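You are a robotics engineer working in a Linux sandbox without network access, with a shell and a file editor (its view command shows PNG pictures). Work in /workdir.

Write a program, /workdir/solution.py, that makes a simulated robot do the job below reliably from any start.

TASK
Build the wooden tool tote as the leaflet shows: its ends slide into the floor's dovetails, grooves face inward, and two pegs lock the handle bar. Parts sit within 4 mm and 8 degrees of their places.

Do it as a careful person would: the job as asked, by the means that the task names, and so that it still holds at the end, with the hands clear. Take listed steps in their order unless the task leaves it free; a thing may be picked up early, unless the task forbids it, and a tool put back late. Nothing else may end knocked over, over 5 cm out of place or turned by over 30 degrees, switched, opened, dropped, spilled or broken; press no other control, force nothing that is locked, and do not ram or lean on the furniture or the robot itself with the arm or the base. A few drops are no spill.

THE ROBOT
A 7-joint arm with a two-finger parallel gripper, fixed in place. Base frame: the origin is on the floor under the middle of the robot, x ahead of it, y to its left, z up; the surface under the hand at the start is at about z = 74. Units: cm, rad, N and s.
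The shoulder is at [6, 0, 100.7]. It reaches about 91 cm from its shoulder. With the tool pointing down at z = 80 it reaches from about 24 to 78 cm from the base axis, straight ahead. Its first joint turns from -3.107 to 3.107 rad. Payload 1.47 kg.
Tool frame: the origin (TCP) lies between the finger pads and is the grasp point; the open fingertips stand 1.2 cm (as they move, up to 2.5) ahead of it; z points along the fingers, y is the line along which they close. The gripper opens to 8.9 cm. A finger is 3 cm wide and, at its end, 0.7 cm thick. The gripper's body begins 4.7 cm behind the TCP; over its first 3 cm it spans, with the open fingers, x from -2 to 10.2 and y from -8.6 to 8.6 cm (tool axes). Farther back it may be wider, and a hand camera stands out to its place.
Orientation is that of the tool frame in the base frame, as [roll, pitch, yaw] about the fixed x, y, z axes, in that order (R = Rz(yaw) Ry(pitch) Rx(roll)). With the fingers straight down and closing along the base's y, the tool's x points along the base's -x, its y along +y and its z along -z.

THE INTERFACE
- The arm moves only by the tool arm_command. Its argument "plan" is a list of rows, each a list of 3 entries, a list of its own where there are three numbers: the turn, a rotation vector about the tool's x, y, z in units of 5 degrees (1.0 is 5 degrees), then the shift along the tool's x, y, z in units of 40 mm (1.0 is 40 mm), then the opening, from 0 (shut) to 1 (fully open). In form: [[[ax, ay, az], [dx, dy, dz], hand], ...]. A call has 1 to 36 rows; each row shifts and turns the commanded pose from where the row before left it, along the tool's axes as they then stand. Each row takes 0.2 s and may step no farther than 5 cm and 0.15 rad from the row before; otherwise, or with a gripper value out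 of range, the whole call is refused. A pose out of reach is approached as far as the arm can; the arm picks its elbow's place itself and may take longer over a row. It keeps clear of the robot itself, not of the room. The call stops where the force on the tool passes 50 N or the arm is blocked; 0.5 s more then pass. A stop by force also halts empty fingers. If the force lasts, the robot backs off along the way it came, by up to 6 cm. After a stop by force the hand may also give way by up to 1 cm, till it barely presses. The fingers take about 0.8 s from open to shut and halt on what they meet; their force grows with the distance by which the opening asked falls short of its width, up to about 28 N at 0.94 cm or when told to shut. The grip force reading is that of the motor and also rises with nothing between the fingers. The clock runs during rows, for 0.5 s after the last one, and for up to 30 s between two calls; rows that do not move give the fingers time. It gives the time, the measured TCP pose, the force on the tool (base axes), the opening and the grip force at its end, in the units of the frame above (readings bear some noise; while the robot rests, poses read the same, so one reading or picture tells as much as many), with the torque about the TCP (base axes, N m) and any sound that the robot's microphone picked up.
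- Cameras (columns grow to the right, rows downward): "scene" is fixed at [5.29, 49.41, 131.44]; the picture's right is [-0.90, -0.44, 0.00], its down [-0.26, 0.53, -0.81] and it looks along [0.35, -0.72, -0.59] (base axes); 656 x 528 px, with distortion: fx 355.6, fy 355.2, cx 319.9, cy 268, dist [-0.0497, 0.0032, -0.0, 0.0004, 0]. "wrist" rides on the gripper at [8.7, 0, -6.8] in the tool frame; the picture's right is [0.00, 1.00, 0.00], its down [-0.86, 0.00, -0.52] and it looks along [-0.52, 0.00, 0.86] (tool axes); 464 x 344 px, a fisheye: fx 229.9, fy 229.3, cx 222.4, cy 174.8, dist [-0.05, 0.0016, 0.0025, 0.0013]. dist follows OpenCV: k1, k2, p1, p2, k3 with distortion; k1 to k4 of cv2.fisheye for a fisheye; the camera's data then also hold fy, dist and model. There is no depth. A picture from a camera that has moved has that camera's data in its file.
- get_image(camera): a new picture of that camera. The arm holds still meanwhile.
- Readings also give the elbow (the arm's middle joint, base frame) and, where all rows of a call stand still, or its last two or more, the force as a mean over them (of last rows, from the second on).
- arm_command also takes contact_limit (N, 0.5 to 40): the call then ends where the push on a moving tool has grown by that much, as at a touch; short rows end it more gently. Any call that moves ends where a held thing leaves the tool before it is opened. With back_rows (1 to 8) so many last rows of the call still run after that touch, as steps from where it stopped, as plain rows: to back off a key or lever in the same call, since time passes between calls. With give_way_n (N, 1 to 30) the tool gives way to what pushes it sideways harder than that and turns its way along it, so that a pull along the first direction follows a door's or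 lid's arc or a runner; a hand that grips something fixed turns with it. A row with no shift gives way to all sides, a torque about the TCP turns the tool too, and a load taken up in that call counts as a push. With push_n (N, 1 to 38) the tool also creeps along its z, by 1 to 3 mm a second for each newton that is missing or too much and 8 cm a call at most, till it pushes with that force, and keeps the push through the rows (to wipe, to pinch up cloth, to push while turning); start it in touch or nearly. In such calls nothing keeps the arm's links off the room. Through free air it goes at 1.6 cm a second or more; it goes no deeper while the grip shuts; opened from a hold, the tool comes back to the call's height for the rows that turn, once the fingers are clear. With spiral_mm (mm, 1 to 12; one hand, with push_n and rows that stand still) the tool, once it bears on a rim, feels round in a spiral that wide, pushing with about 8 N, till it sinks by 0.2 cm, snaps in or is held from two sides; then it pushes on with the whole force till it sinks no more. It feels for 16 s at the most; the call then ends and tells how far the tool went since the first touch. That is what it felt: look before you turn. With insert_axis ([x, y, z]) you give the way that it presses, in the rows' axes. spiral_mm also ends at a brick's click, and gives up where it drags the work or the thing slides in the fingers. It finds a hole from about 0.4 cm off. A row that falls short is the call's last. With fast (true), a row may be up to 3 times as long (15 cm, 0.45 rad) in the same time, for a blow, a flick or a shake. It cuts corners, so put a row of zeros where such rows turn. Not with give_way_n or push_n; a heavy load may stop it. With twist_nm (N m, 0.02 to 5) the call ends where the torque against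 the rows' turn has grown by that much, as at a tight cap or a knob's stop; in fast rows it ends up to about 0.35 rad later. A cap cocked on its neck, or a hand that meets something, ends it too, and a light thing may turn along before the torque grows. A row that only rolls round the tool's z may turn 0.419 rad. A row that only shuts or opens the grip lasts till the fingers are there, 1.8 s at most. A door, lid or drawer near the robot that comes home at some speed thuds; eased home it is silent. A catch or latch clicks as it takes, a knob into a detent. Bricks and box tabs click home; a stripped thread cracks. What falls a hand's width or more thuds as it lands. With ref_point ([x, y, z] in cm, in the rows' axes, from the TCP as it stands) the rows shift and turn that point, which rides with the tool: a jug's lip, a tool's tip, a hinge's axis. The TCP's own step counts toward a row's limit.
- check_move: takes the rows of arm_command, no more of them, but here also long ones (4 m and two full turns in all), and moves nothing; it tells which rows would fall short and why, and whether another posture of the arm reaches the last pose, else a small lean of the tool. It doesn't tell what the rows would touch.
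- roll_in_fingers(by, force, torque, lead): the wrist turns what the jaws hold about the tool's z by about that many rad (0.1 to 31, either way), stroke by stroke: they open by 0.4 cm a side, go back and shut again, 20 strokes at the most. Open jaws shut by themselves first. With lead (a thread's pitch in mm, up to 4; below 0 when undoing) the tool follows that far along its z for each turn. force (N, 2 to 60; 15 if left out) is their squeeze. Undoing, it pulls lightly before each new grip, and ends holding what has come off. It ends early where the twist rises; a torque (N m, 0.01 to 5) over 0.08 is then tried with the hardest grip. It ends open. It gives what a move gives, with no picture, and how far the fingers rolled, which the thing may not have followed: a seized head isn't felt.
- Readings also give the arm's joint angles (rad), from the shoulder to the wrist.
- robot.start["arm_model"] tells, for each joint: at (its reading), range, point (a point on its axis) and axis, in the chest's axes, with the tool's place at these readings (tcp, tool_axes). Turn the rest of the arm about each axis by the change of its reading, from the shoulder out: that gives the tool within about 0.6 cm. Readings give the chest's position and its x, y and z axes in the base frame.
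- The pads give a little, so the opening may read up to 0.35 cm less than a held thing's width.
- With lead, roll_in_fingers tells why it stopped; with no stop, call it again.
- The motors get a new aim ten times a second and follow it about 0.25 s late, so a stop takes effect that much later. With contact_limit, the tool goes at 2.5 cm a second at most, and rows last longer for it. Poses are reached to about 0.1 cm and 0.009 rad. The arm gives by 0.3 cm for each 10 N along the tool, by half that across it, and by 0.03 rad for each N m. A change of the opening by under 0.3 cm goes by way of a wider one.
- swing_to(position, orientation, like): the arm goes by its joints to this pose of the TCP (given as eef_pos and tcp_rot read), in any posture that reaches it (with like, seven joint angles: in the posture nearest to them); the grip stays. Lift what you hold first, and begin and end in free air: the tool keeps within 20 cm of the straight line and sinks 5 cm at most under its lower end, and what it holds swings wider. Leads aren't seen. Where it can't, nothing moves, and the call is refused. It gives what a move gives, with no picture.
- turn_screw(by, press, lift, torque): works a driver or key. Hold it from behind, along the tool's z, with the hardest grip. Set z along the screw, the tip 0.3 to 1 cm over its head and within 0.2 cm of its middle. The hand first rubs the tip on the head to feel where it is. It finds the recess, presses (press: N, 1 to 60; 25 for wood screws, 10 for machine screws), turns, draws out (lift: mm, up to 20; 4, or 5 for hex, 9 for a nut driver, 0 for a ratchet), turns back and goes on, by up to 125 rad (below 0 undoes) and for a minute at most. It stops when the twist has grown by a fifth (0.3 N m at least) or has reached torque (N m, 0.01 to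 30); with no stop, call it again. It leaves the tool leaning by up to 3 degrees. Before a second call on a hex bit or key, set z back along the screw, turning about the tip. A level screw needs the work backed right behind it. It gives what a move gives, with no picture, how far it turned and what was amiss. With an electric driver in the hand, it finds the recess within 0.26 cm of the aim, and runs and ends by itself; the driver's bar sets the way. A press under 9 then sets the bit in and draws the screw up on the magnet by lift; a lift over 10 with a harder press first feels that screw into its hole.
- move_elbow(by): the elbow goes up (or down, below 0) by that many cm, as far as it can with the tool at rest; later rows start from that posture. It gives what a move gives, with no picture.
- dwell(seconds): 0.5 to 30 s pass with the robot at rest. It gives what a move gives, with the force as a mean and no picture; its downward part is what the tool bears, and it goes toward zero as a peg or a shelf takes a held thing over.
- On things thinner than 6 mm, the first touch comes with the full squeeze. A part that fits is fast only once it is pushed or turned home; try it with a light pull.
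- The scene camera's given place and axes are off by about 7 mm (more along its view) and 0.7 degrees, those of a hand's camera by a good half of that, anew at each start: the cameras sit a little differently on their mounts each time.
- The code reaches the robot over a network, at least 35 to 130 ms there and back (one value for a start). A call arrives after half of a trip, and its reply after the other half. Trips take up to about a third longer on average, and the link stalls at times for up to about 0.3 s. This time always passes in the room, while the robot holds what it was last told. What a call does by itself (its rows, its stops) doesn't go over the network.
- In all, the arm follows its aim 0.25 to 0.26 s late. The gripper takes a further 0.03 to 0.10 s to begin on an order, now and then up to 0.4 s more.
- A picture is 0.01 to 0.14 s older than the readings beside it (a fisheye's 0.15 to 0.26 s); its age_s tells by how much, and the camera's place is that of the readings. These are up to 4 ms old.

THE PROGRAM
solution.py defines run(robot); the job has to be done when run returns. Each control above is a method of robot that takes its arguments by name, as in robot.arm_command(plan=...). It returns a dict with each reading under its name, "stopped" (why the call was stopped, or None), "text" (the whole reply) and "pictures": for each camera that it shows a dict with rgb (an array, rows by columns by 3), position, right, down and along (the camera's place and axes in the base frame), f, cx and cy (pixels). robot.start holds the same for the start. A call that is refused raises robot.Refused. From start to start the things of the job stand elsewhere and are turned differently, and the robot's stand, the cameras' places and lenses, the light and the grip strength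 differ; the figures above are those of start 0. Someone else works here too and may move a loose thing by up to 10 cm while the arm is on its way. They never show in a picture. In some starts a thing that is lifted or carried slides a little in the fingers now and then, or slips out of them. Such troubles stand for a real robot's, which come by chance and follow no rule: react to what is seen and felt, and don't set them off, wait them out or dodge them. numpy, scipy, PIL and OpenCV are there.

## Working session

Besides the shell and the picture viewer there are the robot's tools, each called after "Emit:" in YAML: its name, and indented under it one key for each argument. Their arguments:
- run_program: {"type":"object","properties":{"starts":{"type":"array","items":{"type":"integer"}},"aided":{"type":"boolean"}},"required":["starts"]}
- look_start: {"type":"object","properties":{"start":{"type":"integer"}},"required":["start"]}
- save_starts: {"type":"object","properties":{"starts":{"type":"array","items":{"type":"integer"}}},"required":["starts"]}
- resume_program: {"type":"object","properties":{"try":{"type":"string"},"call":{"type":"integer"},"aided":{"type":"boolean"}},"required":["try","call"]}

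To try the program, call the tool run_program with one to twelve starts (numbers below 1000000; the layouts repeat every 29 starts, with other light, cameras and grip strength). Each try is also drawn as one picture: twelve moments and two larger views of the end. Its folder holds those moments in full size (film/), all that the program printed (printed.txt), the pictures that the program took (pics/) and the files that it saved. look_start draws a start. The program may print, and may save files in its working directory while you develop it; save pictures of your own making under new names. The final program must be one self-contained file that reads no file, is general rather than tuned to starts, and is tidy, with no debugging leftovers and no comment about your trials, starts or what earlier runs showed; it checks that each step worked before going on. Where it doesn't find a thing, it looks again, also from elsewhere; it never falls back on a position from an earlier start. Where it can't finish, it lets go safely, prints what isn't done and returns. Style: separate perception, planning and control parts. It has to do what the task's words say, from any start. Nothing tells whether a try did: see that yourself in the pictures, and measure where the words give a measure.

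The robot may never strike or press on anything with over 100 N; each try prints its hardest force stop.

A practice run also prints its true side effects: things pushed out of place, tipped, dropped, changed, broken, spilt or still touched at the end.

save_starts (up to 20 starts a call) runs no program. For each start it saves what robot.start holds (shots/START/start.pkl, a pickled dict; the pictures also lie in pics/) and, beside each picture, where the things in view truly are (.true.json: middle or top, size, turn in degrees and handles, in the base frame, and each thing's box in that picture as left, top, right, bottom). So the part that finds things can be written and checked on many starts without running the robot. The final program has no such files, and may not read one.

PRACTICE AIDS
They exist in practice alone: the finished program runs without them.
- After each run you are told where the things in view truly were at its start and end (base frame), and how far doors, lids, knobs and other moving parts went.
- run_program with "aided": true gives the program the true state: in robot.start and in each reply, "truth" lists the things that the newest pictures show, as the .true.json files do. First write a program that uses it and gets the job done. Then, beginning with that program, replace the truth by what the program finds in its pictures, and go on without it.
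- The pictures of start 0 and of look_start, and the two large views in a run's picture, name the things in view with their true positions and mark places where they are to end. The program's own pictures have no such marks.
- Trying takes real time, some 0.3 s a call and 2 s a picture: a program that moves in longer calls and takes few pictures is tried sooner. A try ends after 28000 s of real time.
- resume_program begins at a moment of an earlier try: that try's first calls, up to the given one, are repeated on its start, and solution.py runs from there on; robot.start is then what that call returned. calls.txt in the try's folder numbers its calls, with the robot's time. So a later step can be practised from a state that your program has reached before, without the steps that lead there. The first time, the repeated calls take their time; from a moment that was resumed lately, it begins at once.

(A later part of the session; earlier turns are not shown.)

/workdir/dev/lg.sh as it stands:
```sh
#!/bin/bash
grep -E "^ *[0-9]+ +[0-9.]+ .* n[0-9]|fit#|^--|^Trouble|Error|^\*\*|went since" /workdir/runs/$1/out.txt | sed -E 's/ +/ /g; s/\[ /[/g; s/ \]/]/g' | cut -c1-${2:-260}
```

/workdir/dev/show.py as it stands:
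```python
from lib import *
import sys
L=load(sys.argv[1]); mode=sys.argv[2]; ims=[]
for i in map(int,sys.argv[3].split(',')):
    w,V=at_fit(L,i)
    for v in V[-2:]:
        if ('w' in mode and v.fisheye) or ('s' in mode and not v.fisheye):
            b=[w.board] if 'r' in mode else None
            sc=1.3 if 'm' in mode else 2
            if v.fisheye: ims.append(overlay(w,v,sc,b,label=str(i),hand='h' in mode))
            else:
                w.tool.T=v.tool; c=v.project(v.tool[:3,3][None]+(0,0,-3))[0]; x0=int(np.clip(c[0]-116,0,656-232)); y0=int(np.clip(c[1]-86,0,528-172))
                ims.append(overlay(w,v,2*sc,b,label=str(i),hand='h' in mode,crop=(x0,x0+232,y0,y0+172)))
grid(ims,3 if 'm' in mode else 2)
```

Emit:
run_program:
  starts: [8,9]

```text
start 8: the program ran to its end; ended at 474 s after 228 calls; force stops 0; side effects: none; picture: runs/017_start8/film.png
truly, at the start (base frame, cm): tote end middle [37.5, 30.0, 82.4], turned -90.0 degrees; tote side middle [32.0, -17.0, 78.8], turned -90.0 degrees; oak peg middle [50.5, -15.0, 78.1], turned -90.0 degrees; tote end middle [37.5, 36.8, 82.4], turned 90.0 degrees; tote side middle [38.2, -17.0, 78.8], turned 90.0 degrees; oak peg middle [50.5, -21.0, 78.1], turned -90.0 degrees; tote divider middle [37.5, 43.5, 78.0], turned -90.0 degrees; tote divider middle [53.0, 32.5, 78.0], turned -90.0 degrees; tote divider middle [53.0, 40.0, 78.0], turned -90.0 degrees; oak handle bar middle [56.3, 10.0, 77.4], turned -90.0 degrees; tote floor middle [44.5, 10.0, 76.1], turned -90.0 degrees; tote board middle [44.5, 10.0, 75.8], turned -90.0 degrees; tote leaflet middle [75.1, 4.2, 87.3], turned -90.0 degrees
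truly, at the end (base frame, cm): tote end middle [44.6, -1.5, 83.4], turned -90.0 degrees; tote side middle [38.9, 10.1, 79.1], turned -90.0 degrees; oak peg middle [44.5, -2.9, 88.2], turned -93.0 degrees; tote end middle [44.6, 21.5, 83.4], turned 90.0 degrees; tote side middle [50.3, 10.0, 79.1], turned 90.0 degrees; oak peg middle [44.7, 22.8, 88.2], turned -90.0 degrees; tote divider middle [44.6, 15.6, 79.8], turned -90.0 degrees; tote divider middle [44.5, 4.6, 79.8], turned -90.0 degrees; tote divider middle [44.6, 10.1, 79.8], turned -90.0 degrees; oak handle bar middle [44.7, 9.9, 87.9], turned -90.0 degrees; tote floor middle [44.5, 10.0, 76.1], turned -90.0 degrees; tote board middle [44.5, 10.0, 75.8], turned -90.0 degrees; tote leaflet middle [75.1, 4.2, 87.3], turned -90.0 degrees
228 474.2 hover<build            n6  at [ 0.22  0.07 27.21] e[  0.22   0.07   0.21 |   5   -1    3] F [ 1.1 -1.1 -1.1] M [ 0.   -0.    0.02] w 2.52    
kit [44.476 10.024 75.145] -89.98909568007863 mount [ -0.08  -0.13   0.12 |   6    6    3] spread 0.46160584738002564 0.2685851236013319 cpu 41.359405878

start 9: the program ran to its end; ended at 333 s after 182 calls; force stops 0; side effects: none; picture: runs/017_start9/film.png
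truly, at the start (base frame, cm): tote end middle [15.9, 51.3, 82.4], turned -45.0 degrees; tote side middle [45.3, 14.1, 78.8], turned -45.0 degrees; oak peg middle [56.9, 28.6, 78.1], turned -45.0 degrees; tote end middle [11.1, 56.1, 82.4], turned 135.0 degrees; tote side middle [49.6, 18.5, 78.8], turned 135.0 degrees; oak peg middle [61.2, 24.4, 78.1], turned -45.0 degrees; tote divider middle [6.4, 60.8, 78.0], turned -45.0 degrees; tote divider middle [25.1, 64.0, 78.0], turned -45.0 degrees; tote divider middle [19.8, 69.3, 78.0], turned -45.0 degrees; oak handle bar middle [43.3, 50.4, 77.4], turned -45.0 degrees
truly, at the end (base frame, cm): tote end middle [43.0, 33.8, 83.4], turned -45.0 degrees; tote side middle [30.9, 37.9, 79.1], turned -45.0 degrees; oak peg middle [56.9, 28.6, 78.1], turned -45.0 degrees; tote end middle [26.7, 50.1, 83.4], turned 135.0 degrees; tote side middle [38.9, 45.9, 79.1], turned 135.0 degrees; oak peg middle [61.2, 24.4, 78.1], turned -45.0 degrees; tote divider middle [6.4, 60.8, 78.0], turned -45.0 degrees; tote divider middle [38.8, 38.0, 79.8], turned -45.0 degrees; tote divider middle [34.9, 41.8, 79.8], turned -45.0 degrees; oak handle bar middle [43.3, 50.4, 77.4], turned -45.0 degrees; tote floor middle [35.0, 42.1, 76.1], turned -45.0 degrees; tote board middle [35.0, 42.1, 75.8], turned -45.0 degrees; tote leaflet middle [48.8, 68.1, 87.3], turned -45.0 degrees
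<run_path>.Trouble: the second divider is not in its place
kit [34.985 42.022 75.138] -44.96918652054634 mount [ -0.15   0.15   0.17 |   6    1   -5] spread 0.4309851692435666 -0.30435521533113646 cpu 31.635798055
```

View /workdir/runs/017_start8/film.png

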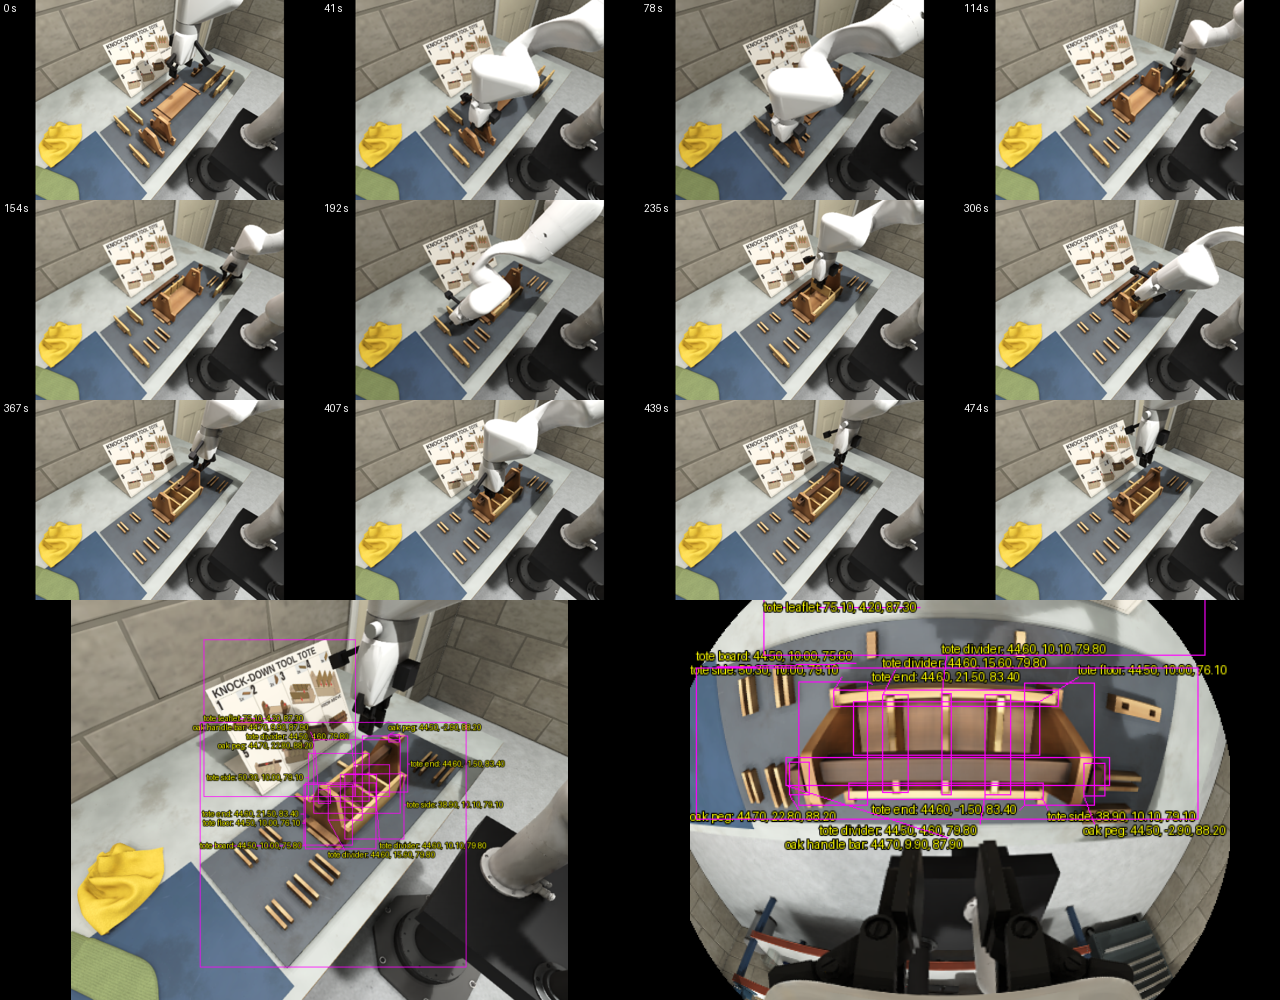

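```bash
cd /workdir; dev/lg.sh 017_start8 230 | sed -n '/choose handle bar exact  /,$p;/choose handle bar exact w/,$p' | uniq | cut -c1-230; echo; dev/lg.sh 017_start9 250 | sed -n '/choose second divider/,$p' | head -30
```

```text
** choose handle bar exact w2.0 (3.0 11.8 4.2 f180 t-0,0) -> (14.5 -0.0 14.9 f180 t0,-0) checks 1 0.8s
159 325.6 hover<pick n22 at [2.93 11.72 7.01] e[-0.06 -0.08 -0.21 | -2 -2 -1] F [-0.4 -0.8 -0.3] M [0.02 -0.01 0.05] w 3.34 
 fit#112 inspect kit[-0.02 -0.02 0.00 | -0 -0 -1] handle bar [-0.06 -0.03 0.00 | 0 -0 1] s0.96 b120 floor s0.79 fit s0.90 LOW third divider 0.41 -7
161 328.6 pick<advance n11 at [3. 11.91 4.31] e[0.04 0.12 0.09 | -2 -2 -1] F [-0.9 -0.2 0.2] M [-0.02 -0. 0.] w 3.34 co=5 
162 329.8 set_opening<grip n1 at [3. 11.9 4.31] e[0.04 0.11 0.09 | -2 -2 -1] F [0.6 0.9 0.7] M [-0.01 0.1 0.03] w 1.99 
163 331.6 carry<advance n5 at [3. 11.83 5.57] e[0.04 0.04 0.10 | -2 -3 -1] F [-0.7 -0. -0.7] M [0.04 -0.02 0.02] w 1.99 co=8 
164 338.8 carry<advance n33 at [32.23 0.09 14.98] e[-0.01 0.24 0.02 | -3 4 0] F [-0.3 -0. -0.1] M [-0.01 -0.02 0.01] w 1.99 
165 340.9 fit_bar<advance n8 at [31.28 0.06 14.97] e[0.03 0.16 0.01 | -3 4 -1] F [-0.4 -0.2 -0.9] M [-0.03 0.02 0.02] w 1.99 co=6 
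 fit#115 check_hold kit[0.02 -0.02 -0.02 | -0 0 1] grip[0.04 0.01 0.09 | -0 2 -0] first end [0.05 -0.04 0.01 | -2 -1 2] s0.93 b39 second end [0.02 0.14 0.01 | -2 1 0] s0.92 b57 handle bar [28.22 0.08 0.20 | -6 2 -7] s0.97 b124 flo
** leans [0.03 -0.03]
168 344.4 feel_to<fit_bar n10 at [30.32 -0.06 15.04] e[-0.01 0.09 0.08 | 1 -4 1] F [0.1 0.2 -1.] M [0. -0.06 0.02] w 1.99 co=4 
169 352.1 wiggle<fit_bar n36 at [29.5 0.07 15.04] e[0.07 0.22 0.08 | 1 -4 5] F [0.3 -0.3 -0.5] M [0.03 0. 0.02] w 1.99 co=6 
 fit#119 check_hold kit[0.01 0.02 -0.02 | 0 0 0] grip[0.03 0.01 0.09 | -0 2 -0] first end [0.04 -0.01 0.01 | -2 -0 2] s0.93 b36 second end [0.04 0.15 0.01 | -2 -0 0] s0.92 b58 handle bar [26.47 0.04 0.24 | 1 -5 -4] s0.95 b118 floo
** leans [0.04 -0.03]
172 360.5 fit_bar<advance n35 at [15.08 0.06 15.02] e[0.06 0.09 0.06 | 1 -4 4] F [-1. 0.4 -0.3] M [0.02 -0.01 -0.] w 1.99 co=6 
 fit#123 check_hold kit[-0.02 -0.02 -0.02 | -0 0 -0] grip[0.03 0.01 0.08 | -0 2 0] first end [0.03 0.04 0.01 | -3 2 1] s0.90 b128 second end [0.04 0.16 0.01 | -1 -1 -0] s0.93 b60 handle bar [12.07 0.08 0.22 | 1 -5 -4] s0.95 b104 f
** leans [0.05 -0.02]
175 364.4 feel_to<fit_bar n12 at [14.53 0.11 14.98] e[-0.01 0.04 0.14 | 3 -4 2] F [0. -0.6 -0.1] M [-0.04 -0.03 0.01] w 1.99 co=6 
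176 366.4 let_go<advance n6 at [14.6 0.15 17.88] e[0.06 0.08 0.04 | -0 1 2] F [0.8 0.5 -0.4] M [-0. 0.03 -0.02] w 3.32 
 fit#127 inspect kit[-0.00 -0.01 -0.01 | 0 0 -0] handle bar [11.50 0.06 0.07 | 4 2 -4] s0.96 b148 floor s0.94 fit s0.89
** choose handle bar exact entered w2.0 (3.5 0.1 14.1 f180 t-0,-0) -> (-8.0 0.2 14.2 f180 t-0,-0) checks 1 0.3s
180 370.3 hover<pick n10 at [3.63 0.12 18.17] e[0.12 0.02 0.06 | -1 2 1] F [-0.4 0.5 -0.2] M [0.03 0.02 0.] w 3.32 
 fit#129 inspect kit[0.01 0.01 0.01 | -0 -0 -2] handle bar [11.53 0.06 0.07 | 4 2 -3] s0.88 b88 floor s0.93 fit s0.85
182 373.8 pick<advance n13 at [3.59 0.02 14.2] e[0.04 -0.08 0.09 | -1 2 1] F [0.2 0.4 -0.1] M [0.01 0.02 0.01] w 3.32 co=5 
183 374.8 set_opening<grip n1 at [3.57 0.05 14.2] e[0.02 -0.05 0.09 | 1 2 1] F [-0.1 -0.6 -0.6] M [-0.02 0.02 0.03] w 2.02 
184 379.2 fit_bar<advance n19 at [-2.63 0.03 14.25] e[0.14 -0.12 -0.01 | 5 6 1] F [-0.2 -0.7 0.5] M [-0.01 0.08 -0.02] w 2.02 co=6 
 fit#132 check_hold kit[0.01 -0.03 -0.01 | 0 -0 1] grip[0.02 0.01 0.10 | -0 -3 -1] first end [0.08 0.03 0.02 | -3 2 1] s0.89 b23 second end [0.04 0.18 0.00 | -0 -0 1] s0.96 b130 handle bar [5.37 0.03 0.12 | 3 4 -4] s0.83 b72 floor
** leans [0.1 -0.04]
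187 382.8 feel_to<fit_bar n11 at [-3.71 0.02 14.21] e[0.00 -0.13 -0.05 | -2 0 3] F [-0.3 1.8 -0.1] M [-0. 0.07 0.05] w 2.02 co=4 
188 390.6 wiggle<fit_bar n36 at [-4.54 0.13 14.31] e[0.07 -0.03 0.04 | -2 0 3] F [-0.3 -0.2 -0.4] M [-0.01 0.1 0.04] w 2.02 co=6 
 fit#136 check_hold kit[-0.02 0.02 0.03 | 0 -0 -0] grip[0.05 0.02 0.10 | -0 -3 -0] first end [0.07 0.03 0.02 | -3 1 1] s0.89 b24 second end [0.03 0.08 0.01 | 0 4 -1] s0.94 b170 handle bar [3.48 0.12 0.16 | -3 -0 -3] s0.81 b51 floo
** leans [0.09 -0.08]
191 399.2 wiggle<fit_bar n36 at [-6.37 0.17 14.34] e[0.10 0.01 0.02 | -2 0 3] F [-0.4 0.3 0.] M [-0. 0.07 -0.01] w 2.02 co=6 
192 407.0 wiggle<fit_bar n36 at [-7.69 0.18 14.31] e[0.30 0.01 0.04 | -2 0 3] F [-0.2 -0.4 -0.5] M [-0.03 0.05 0.] w 2.02 co=6 
 fit#140 check_hold kit[0.03 0.01 -0.01 | 0 -0 1] grip[0.02 0.01 0.11 | -0 -3 0] first end [0.07 0.02 0.02 | -2 0 1] s0.91 b28 second end [-0.00 0.12 0.01 | -1 2 -2] s0.89 b147 handle bar [0.28 0.09 0.21 | -4 -1 -5] s0.84 b69 floo
** leans [0.07 -0.02]
195 409.4 feel_to<fit_bar n5 at [-7.87 0.17 14.22] e[0.13 0.02 0.06 | -2 -0 0] F [-0.1 -0. 0.2] M [-0. 0.07 0.] w 2.02 co=6 
196 411.6 let_go<advance n7 at [-7.88 0.11 18.14] e[0.12 -0.06 -0.02 | 3 -2 -2] F [0.7 -0.4 -0.4] M [-0.01 -0.02 -0.] w 3.31 
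 fit#144 inspect kit[-0.00 -0.04 -0.01 | 0 -0 0] handle bar [0.16 0.13 0.06 | -2 -2 -6] s0.88 b105 floor s0.84 fit s0.93
** choose first peg exact w1.2 (25.0 6.0 6.5 f90 t0,0) -> (12.9 0.1 18.2 f90 t-0,-0) checks 1 0.2s
200 417.4 hover<pick n20 at [25.03 5.9 9.61] e[0.01 -0.11 0.15 | 1 -2 -5] F [0.2 0.5 0.3] M [-0.01 -0.04 0.03] w 2.43 
 fit#146 inspect kit[-0.00 0.08 0.03 | 0 -0 -0] first peg [0.04 0.00 -0.00 | -0 0 2] s0.88 b21 floor s0.94 fit s0.94
202 420.4 pick<advance n11 at [25.12 5.92 6.56] e[0.11 -0.06 0.10 | 1 -2 -3] F [-0.4 0.3 -0.9] M [-0.02 0.01 -0.01] w 2.43 co=5 
203 421.6 set_opening<grip n1 at [25.1 5.91 6.55] e[0.09 -0.07 0.09 | 1 -2 -3] F [-0.8 -0. 0.] M [0.02 0. 0.01] w 1.21 
204 424.3 carry<advance n10 at [25.18 5.81 10.02] e[0.17 -0.16 0.06 | 1 -2 -3] F [-0.8 0.1 0.3] M [-0. -0.01 -0.04] w 1.21 co=8 
205 429.5 carry<advance n23 at [14.7 -0.03 21.44] e[0.16 -0.04 0.01 | 0 -2 -2] F [0.4 0.6 -0.3] M [0.02 -0.01 -0.] w 1.21 
 fit#149 check_hold kit[0.04 -0.02 -0.01 | 0 0 0] grip[0.06 -0.01 0.09 | 0 -1 -0] first peg [1.89 0.04 4.91 | -2 -3 -3] s0.64 b1 floor s0.77 fit s0.92 LOW third divider 0.56 -11
208 432.8 fit_from_above<advance n10 at [12.96 -0.06 20.63] e[0.04 -0.05 0.01 | -0 -2 -2] F [0.5 0.5 -0.2] M [0. -0. 0.03] w 1.21 co=4 
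209 437.3 slide<fit_from_above n20 at [13.02 -0.05 18.27] e[0.10 -0.04 -0.00 | -0 -2 -2] F [0.3 0.3 -0.3] M [0.02 0. -0.05] w 1.21 co=4.0 
210 439.4 let_go<advance n6 at [12.96 -0.05 21.31] e[0.05 -0.04 0.04 | -0 -2 -2] F [0.3 -0.3 -0.3] M [-0.03 -0.02 0.01] w 2.55 
 fit#153 inspect kit[-0.02 -0.00 -0.01 | 0 0 0] first peg [0.17 -0.03 0.12 | 2 -1 -2] s0.74 b10 floor s0.90 fit s0.92
** choose second peg exact w1.2 (31.0 6.0 6.5 f90 t-0,0) -> (-12.7 0.2 18.2 f90 t0,0) checks 1 0.4s
214 443.7 hover<pick n12 at [31.09 5.88 9.35] e[0.10 -0.14 -0.11 | -3 -1 4] F [0.1 -0.1 -0.6] M [0.05 -0.01 -0.02] w 2.55 
 fit#155 inspect kit[-0.00 0.04 0.01 | 0 0 -1] second peg [0.03 0.03 -0.00 | 0 0 6] s0.83 b17 floor s0.90 fit s0.88
216 446.8 pick<advance n11 at [31.07 6.11 6.51] e[0.06 0.10 0.05 | -3 -1 2] F [1.1 0.2 0.1] M [0. -0.01 0.03] w 2.55 co=5 
217 447.9 set_opening<grip n1 at [31.06 6.11 6.51] e[0.05 0.10 0.05 | -3 -1 2] F [0.3 -0.3 -0.4] M [-0.01 0.02 0.03] w 1.18 
218 450.7 carry<advance n9 at [31.04 6.09 9.97] e[0.03 0.08 0.01 | -3 -1 2] F [-0.6 -0.6 0.5] M [0.01 0.03 -0.01] w 1.18 co=8 
219 458.6 carry<advance n36 at [-14.57 3.22 21.29] e[0.15 0.04 -0.10 | -4 -1 1] F [1.2 -0.5 -0.8] M [-0.02 -0.01 0.] w 1.18 
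220 461.0 carry<advance n9 at [-14.23 0.34 21.41] e[0.05 0.01 0.03 | -1 0 -4] F [-0.2 0.1 -0.2] M [0.02 0.02 -0.] w 1.18 
 fit#158 check_hold kit[-0.03 -0.05 0.01 | -0 0 1] grip[-0.10 -0.01 0.05 | 0 3 -0] second peg [-1.41 0.27 4.88 | -2 -0 -6] s0.67 b4 floor s0.82 fit s0.94
223 464.3 fit_from_above<advance n10 at [-12.53 0.33 20.71] e[0.09 0.02 0.10 | -1 0 -5] F [0.2 0. -0.4] M [0. -0.03 0.01] w 1.18 co=4 
224 469.1 slide<fit_from_above n21 at [-12.59 0.36 18.27] e[0.03 0.05 0.01 | 0 1 3] F [-0.4 -0.3 -0.3] M [0.02 -0. 0.03] w 1.18 co=4.0 
225 471.5 let_go<advance n6 at [-12.52 0.19 21.12] e[0.10 -0.11 -0.14 | 0 1 3] F [-0.3 -0.2 0.] M [0. -0.03 -0.] w 2.52 
 fit#162 inspect kit[0.03 -0.01 -0.00 | -0 0 0] second peg [0.01 0.16 0.18 | 3 -4 0] s0.86 b24 floor s0.80 fit s0.94
228 474.2 hover<build n6 at [0.22 0.07 27.21] e[0.22 0.07 0.21 | 5 -1 3] F [1.1 -1.1 -1.1] M [0. -0. 0.02] w 2.52 

** choose second divider exact w0.8 (-30.0 8.2 5.8 f90 t0,-15) -> (0.1 -0.2 7.7 f90 t-0,-15) checks 4 3.3s
107 221.1 hover<pick n22 at [-30.01 8.1 10.68] e[-0.01 -0.08 -0.14 | -4 -0 3] F [1.1 -0.4 -0.1] M [0.01 -0.02 0.05] w 2.10 
 fit#79 inspect kit[-0.02 -0.03 0.02 | 0 0 1] second divider [-0.02 -0.04 0.00 | 0 0 2] s0.76 b24 floor s0.93 fit s0.94
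109 224.8 pick<advance n15 at [-29.98 8.18 5.89] e[0.04 0.05 0.07 | -4 -0 1] F [0.3 0.1 -0.1] M [0.02 -0.01 0.02] w 2.10 co=5 
110 226.0 set_opening<grip n1 at [-29.98 8.17 5.89] e[0.03 0.05 0.07 | -2 -0 1] F [0. 0.1 0.4] M [0.04 0.01 0.02] w 0.79 
111 229.2 carry<advance n9 at [-30.15 8.15 8.89] e[-0.13 0.02 0.07 | -4 -0 1] F [0.2 -0.6 0.1] M [0. -0.01 0.01] w 0.79 co=8 
112 236.2 carry<advance n32 at [0.03 -0.17 14.14] e[-0.04 -0.04 -0.05 | -2 -0 1] F [0.3 1.1 0.1] M [-0. -0.01 -0.02] w 0.79 
 fit#82 check_hold kit[0.02 -0.03 -0.03 | 0 -0 0] grip[-0.07 0.00 0.05 | -0 2 0] second divider [0.01 0.12 6.48 | -1 0 3] s0.85 b36 floor s0.90 fit s0.95
115 237.8 fit_from_above<advance n2 at [0.01 -0.14 14.01] e[-0.07 -0.02 -0.08 | -2 0 1] F [-0.4 -0.5 0.3] M [-0. -0.01 -0.01] w 0.79 co=4 
116 245.2 slide<fit_from_above n34 at [0.05 -0.11 7.89] e[-0.03 0.01 0.10 | -2 0 1] F [0.1 0.3 -0.6] M [-0.01 0.03 0.] w 0.79 co=4.0 
117 247.5 let_go<advance n8 at [0.21 -0.18 12.84] e[0.13 -0.06 0.05 | -2 0 1] F [-0.5 -0.6 0.4] M [-0.01 0.03 -0.01] w 2.07 
 fit#86 inspect kit[-0.03 0.00 -0.01 | -0 -0 0] second divider [0.01 0.24 0.28 | -7 -0 3] s0.79 b32 floor s0.89 fit s0.95
** choose second divider exact entered w0.8 (-0.0 0.3 7.9 f90 t-0,0) -> (0.0 0.2 7.8 f90 t-0,-0) checks 1 0.1s
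121 251.3 hover<pick n11 at [0.03 0.33 12.15] e[0.03 0.03 0.21 | 0 2 -4] F [-0.7 -0.6 0.7] M [-0.04 0.03 0.02] w 2.07 
 fit#88 inspect kit[0.02 0.01 0.02 | 0 -0 0] second divider [0.05 0.31 0.28 | -7 -0 1] s0.84 b33 floor s0.78 fit s0.95
123 254.7 pick<advance n13 at [-0.02 0.35 7.98] e[-0.05 -0.01 0.03 | 0 2 -2] F [-0.1 -0.8 0.3] M [0.02 0.04 -0.] w 2.07 co=5 
124 255.9 set_opening<grip n1 at [-0.02 0.35 7.97] e[-0.05 -0.01 0.02 | 0 2 -2] F [0.5 0.2 0.5] M [0.04 0.01 0.02] w 0.78 
125 257.7 slide<fit_from_above n4 at [-0.01 0.22 7.99] e[-0.01 0.07 0.20 | -4 1 -4] F [-0.3 -0.7 0.4] M [-0.06 -0.03 0.02] w 0.78 co=4.0 stopped in row 4: TOUCH 
126 259.9 let_go<advance n7 at [-0.01 0.31 11.85] e[-0.04 0.03 -0.04 | 0 1 -3] F [-0.6 0.7 -0.4] M [-0.01 0. -0.01] w 2.06 
 fit#91 inspect kit[-0.00 0.01 -0.02 | -0 -0 0] second divider [-0.01 0.25 0.28 | -8 1 -2] s0.73 b17 floor s0.92 fit s0.94
** choose second divider exact entered w0.8 (-0.0 0.3 7.9 f90 t0,0) -> (-0.0 0.2 7.8 f90 t-0,0) checks 1 0.1s
130 263.6 hover<pick n11 at [-0.11 0.28 11.91] e[-0.09 -0.03 -0.03 | 4 0 0] F [0.2 -0.6 -0.7] M [0.01 -0.02 0.02] w 2.06 
 fit#93 inspect kit[0.00 -0.01 -0.00 | 0 -0 0] second divider [-0.03 0.27 0.28 | -8 1 -1] s0.84 b35 floor s0.87 fit s0.96
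132 267.1 pick<advance n13 at [0.03 0.27 7.94] e[0.07 -0.06 -0.00 | 4 0 -1] F [0.4 0.1 -0.6] M [0.01 -0. -0.02] w 2.06 co=5 
133 268.2 set_opening<grip n1 at [0.03 0.27 7.94] e[0.07 -0.06 -0.00 | 4 0 -1] F [0.8 -0.5 0.4] M [0. 0.01 0.] w 0.80 
134 269.9 slide<fit_from_above n4 at [-0.02 0.2 8.] e[0.00 0.10 0.24 | -1 1 2] F [0.4 0.7 0.1] M [-0.03 -0.04 0.] w 0.80 co=4.0 stopped in row 4: TOUCH 
135 272.1 let_go<advance n7 at [-0.04 0.2 11.85] e[-0.01 -0.05 -0.03 | 7 -0 1] F [0.4 -0.1 -0.1] M [0.01 -0. -0.04] w 2.06 
 fit#96 inspect kit[0.01 0.01 -0.00 | 0 -0 -0] second divider [-0.05 0.29 0.31 | -3 0 -2] s0.77 b26 floor s0.92 fit s0.94
** choose second divider exact entered w0.8 (-0.1 0.3 8.0 f90 t0,0) -> (-0.0 0.1 7.8 f90 t-0,-0) checks 1 0.1s
139 275.7 hover<pick n11 at [-0.03 0.34 11.95] e[0.03 0.04 -0.02 | 6 1 2] F [0.1 0.6 -0.7] M [-0.02 0.01 0.02] w 2.06 
```

```bash
cd /workdir/dev; python3 show.py 17_9 w 86,88,77,79; grep -h "inspect" ../runs/017_start*/out.txt | grep "fit#" | sed -E 's/ +/ /g; s/kit\[[^]]*\]//' | cut -c1-150
```

```text
 fit#22 inspect  first end [ 0.02 0.00 -0.00 | -0 0 4] s0.88 b55 floor s0.98 fit s0.94
 fit#31 inspect  first end [ 0.01 0.00 0.02 | -0 0 1] s0.93 b114 floor s0.98 fit s0.93
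 fit#33 inspect  second end [ -0.00 -0.00 -0.00 | -0 0 0] s0.89 b58 floor s0.97 fit s0.96
 fit#42 inspect  second end [ 0.00 -0.04 0.07 | -1 2 -3] s0.90 b105 floor s0.93 fit s0.94
 fit#44 inspect  first side [ -0.02 -0.01 -0.00 | -0 0 0] s0.96 b110 floor s0.83 fit s0.91
 fit#55 inspect  first side [ -0.00 -0.03 -0.01 | -1 4 0] s0.97 b135 floor s0.95 fit s0.92
 fit#57 inspect  second side [ -0.00 -0.02 -0.00 | -0 0 -0] s0.94 b107 floor s0.87 fit s0.91
 fit#68 inspect  second side [ 0.03 -0.03 0.03 | 1 2 -2] s0.95 b140 floor s0.89 fit s0.92
 fit#70 inspect  first divider [ -0.03 0.02 -0.00 | 0 0 -3] s0.87 b45 floor s0.87 fit s0.93
 fit#77 inspect  first divider [ 0.05 0.07 0.07 | -3 0 -2] s0.97 b81 floor s0.94 fit s0.91
 fit#79 inspect  second divider [ -0.03 -0.00 0.00 | 0 0 -1] s0.86 b49 floor s0.87 fit s0.95
 fit#86 inspect  second divider [ 0.05 0.00 0.05 | 1 -2 -5] s0.91 b53 floor s0.93 fit s0.93
 fit#88 inspect  third divider [ -0.02 -0.00 -0.00 | -0 0 -3] s0.96 b65 floor s0.92 fit s0.97
 fit#95 inspect  third divider [ 0.13 0.04 0.29 | 3 -3 -2] s0.64 b-1 floor s0.94 fit s0.95
 fit#97 inspect  third divider [ 0.12 0.03 0.29 | 3 -3 -3] s0.78 b26 floor s0.94 fit s0.95
 fit#100 inspect  third divider [ 0.06 0.06 0.34 | 2 -2 0] s0.57 b-17 floor s0.94 fit s0.94 LOW third divider 0.57 -17
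 fit#102 inspect  third divider [ 0.14 0.05 0.34 | 2 -2 -3] s0.68 b7 floor s0.94 fit s0.96
 fit#105 inspect  third divider [ 0.00 0.08 0.27 | 4 -4 -5] s0.68 b6 floor s0.94 fit s0.95
 fit#107 inspect  third divider [ 0.05 0.04 0.27 | 4 -4 -5] s0.80 b28 floor s0.94 fit s0.95
 fit#110 inspect  third divider [ 0.06 0.05 0.20 | 7 -2 -4] s0.78 b28 floor s0.94 fit s0.95
 fit#112 inspect  handle bar [ -0.06 -0.03 0.00 | 0 -0 1] s0.96 b120 floor s0.79 fit s0.90 LOW third divider 0.41 -7
 fit#127 inspect  handle bar [ 11.50 0.06 0.07 | 4 2 -4] s0.96 b148 floor s0.94 fit s0.89
 fit#129 inspect  handle bar [ 11.53 0.06 0.07 | 4 2 -3] s0.88 b88 floor s0.93 fit s0.85
 fit#144 inspect  handle bar [ 0.16 0.13 0.06 | -2 -2 -6] s0.88 b105 floor s0.84 fit s0.93
 fit#146 inspect  first peg [ 0.04 0.00 -0.00 | -0 0 2] s0.88 b21 floor s0.94 fit s0.94
 fit#153 inspect  first peg [ 0.17 -0.03 0.12 | 2 -1 -2] s0.74 b10 floor s0.90 fit s0.92
 fit#155 inspect  second peg [ 0.03 0.03 -0.00 | 0 0 6] s0.83 b17 floor s0.90 fit s0.88
 fit#162 inspect  second peg [ 0.01 0.16 0.18 | 3 -4 0] s0.86 b24 floor s0.80 fit s0.94
 fit#22 inspect  first end [ 0.02 -0.03 -0.00 | -0 0 4] s0.91 b63 floor s0.98 fit s0.94
 fit#31 inspect  first end [ 0.03 0.10 0.06 | -6 0 2] s0.91 b99 floor s0.95 fit s0.93
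 fit#33 inspect  second end [ -0.00 -0.01 -0.00 | -0 0 2] s0.92 b64 floor s0.97 fit s0.97
 fit#42 inspect  second end [ -0.01 0.04 0.10 | -1 -0 2] s0.92 b65 floor s0.91 fit s0.95
 fit#44 inspect  first side [ 0.01 -0.01 0.00 | -0 0 -1] s0.96 b114 floor s0.80 fit s0.90
 fit#55 inspect  first side [ -0.03 0.15 0.04 | -0 3 -2] s0.96 b136 floor s0.96 fit s0.93
 fit#57 inspect  second side [ -0.03 -0.03 0.00 | -0 0 -1] s0.97 b116 floor s0.86 fit s0.90
 fit#68 inspect  second side [ 0.08 0.10 0.01 | -2 0 -2] s0.97 b139 floor s0.94 fit s0.93
 fit#70 inspect  first divider [ -0.02 -0.06 0.00 | -0 0 -4] s0.94 b60 floor s0.85 fit s0.92
 fit#77 inspect  first divider [ 0.02 0.09 0.04 | -1 3 5] s0.95 b74 floor s0.93 fit s0.92
 fit#79 inspect  second divider [ -0.02 -0.04 0.00 | 0 0 2] s0.76 b24 floor s0.93 fit s0.94
 fit#86 inspect  second divider [ 0.01 0.24 0.28 | -7 -0 3] s0.79 b32 floor s0.89 fit s0.95
 fit#88 inspect  second divider [ 0.05 0.31 0.28 | -7 -0 1] s0.84 b33 floor s0.78 fit s0.95
 fit#91 inspect  second divider [ -0.01 0.25 0.28 | -8 1 -2] s0.73 b17 floor s0.92 fit s0.94
 fit#93 inspect  second divider [ -0.03 0.27 0.28 | -8 1 -1] s0.84 b35 floor s0.87 fit s0.96
 fit#96 inspect  second divider [ -0.05 0.29 0.31 | -3 0 -2] s0.77 b26 floor s0.92 fit s0.94
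 fit#98 inspect  second divider [ -0.04 0.29 0.31 | -3 0 -2] s0.68 b7 floor s0.87 fit s0.95
 fit#101 inspect  second divider [ -0.02 0.22 0.33 | -4 -0 -3] s0.74 b21 floor s0.72 fit s0.94
 fit#103 inspect  second divider [ -0.02 0.22 0.33 | -4 -0 -5] s0.72 b13 floor s0.92 fit s0.96
 fit#106 inspect  second divider [ 0.03 0.18 0.32 | -5 1 -3] s0.72 b16 floor s0.90 fit s0.94
 fit#108 inspect  second divider [ 0.03 0.15 0.32 | -5 1 -6] s0.69 b8 floor s0.90 fit s0.96
 fit#111 inspect  second divider [ 0.02 0.12 0.31 | -3 -1 -2] s0.79 b31 floor s0.73 fit s0.94
 fit#113 inspect  second divider [ 0.00 0.10 0.31 | -3 -1 2] s0.70 b10 floor s0.84 fit s0.95
 fit#116 inspect  second divider [ 0.10 0.05 0.31 | 1 -0 3] s0.71 b14 floor s0.73 fit s0.94
 fit#118 inspect  second divider [ 0.10 0.01 0.31 | 1 -1 -0] s0.84 b37 floor s0.88 fit s0.95
 fit#121 inspect  second divider [ 0.08 -0.04 0.30 | 0 -1 6] s0.74 b19 floor s0.92 fit s0.94
```

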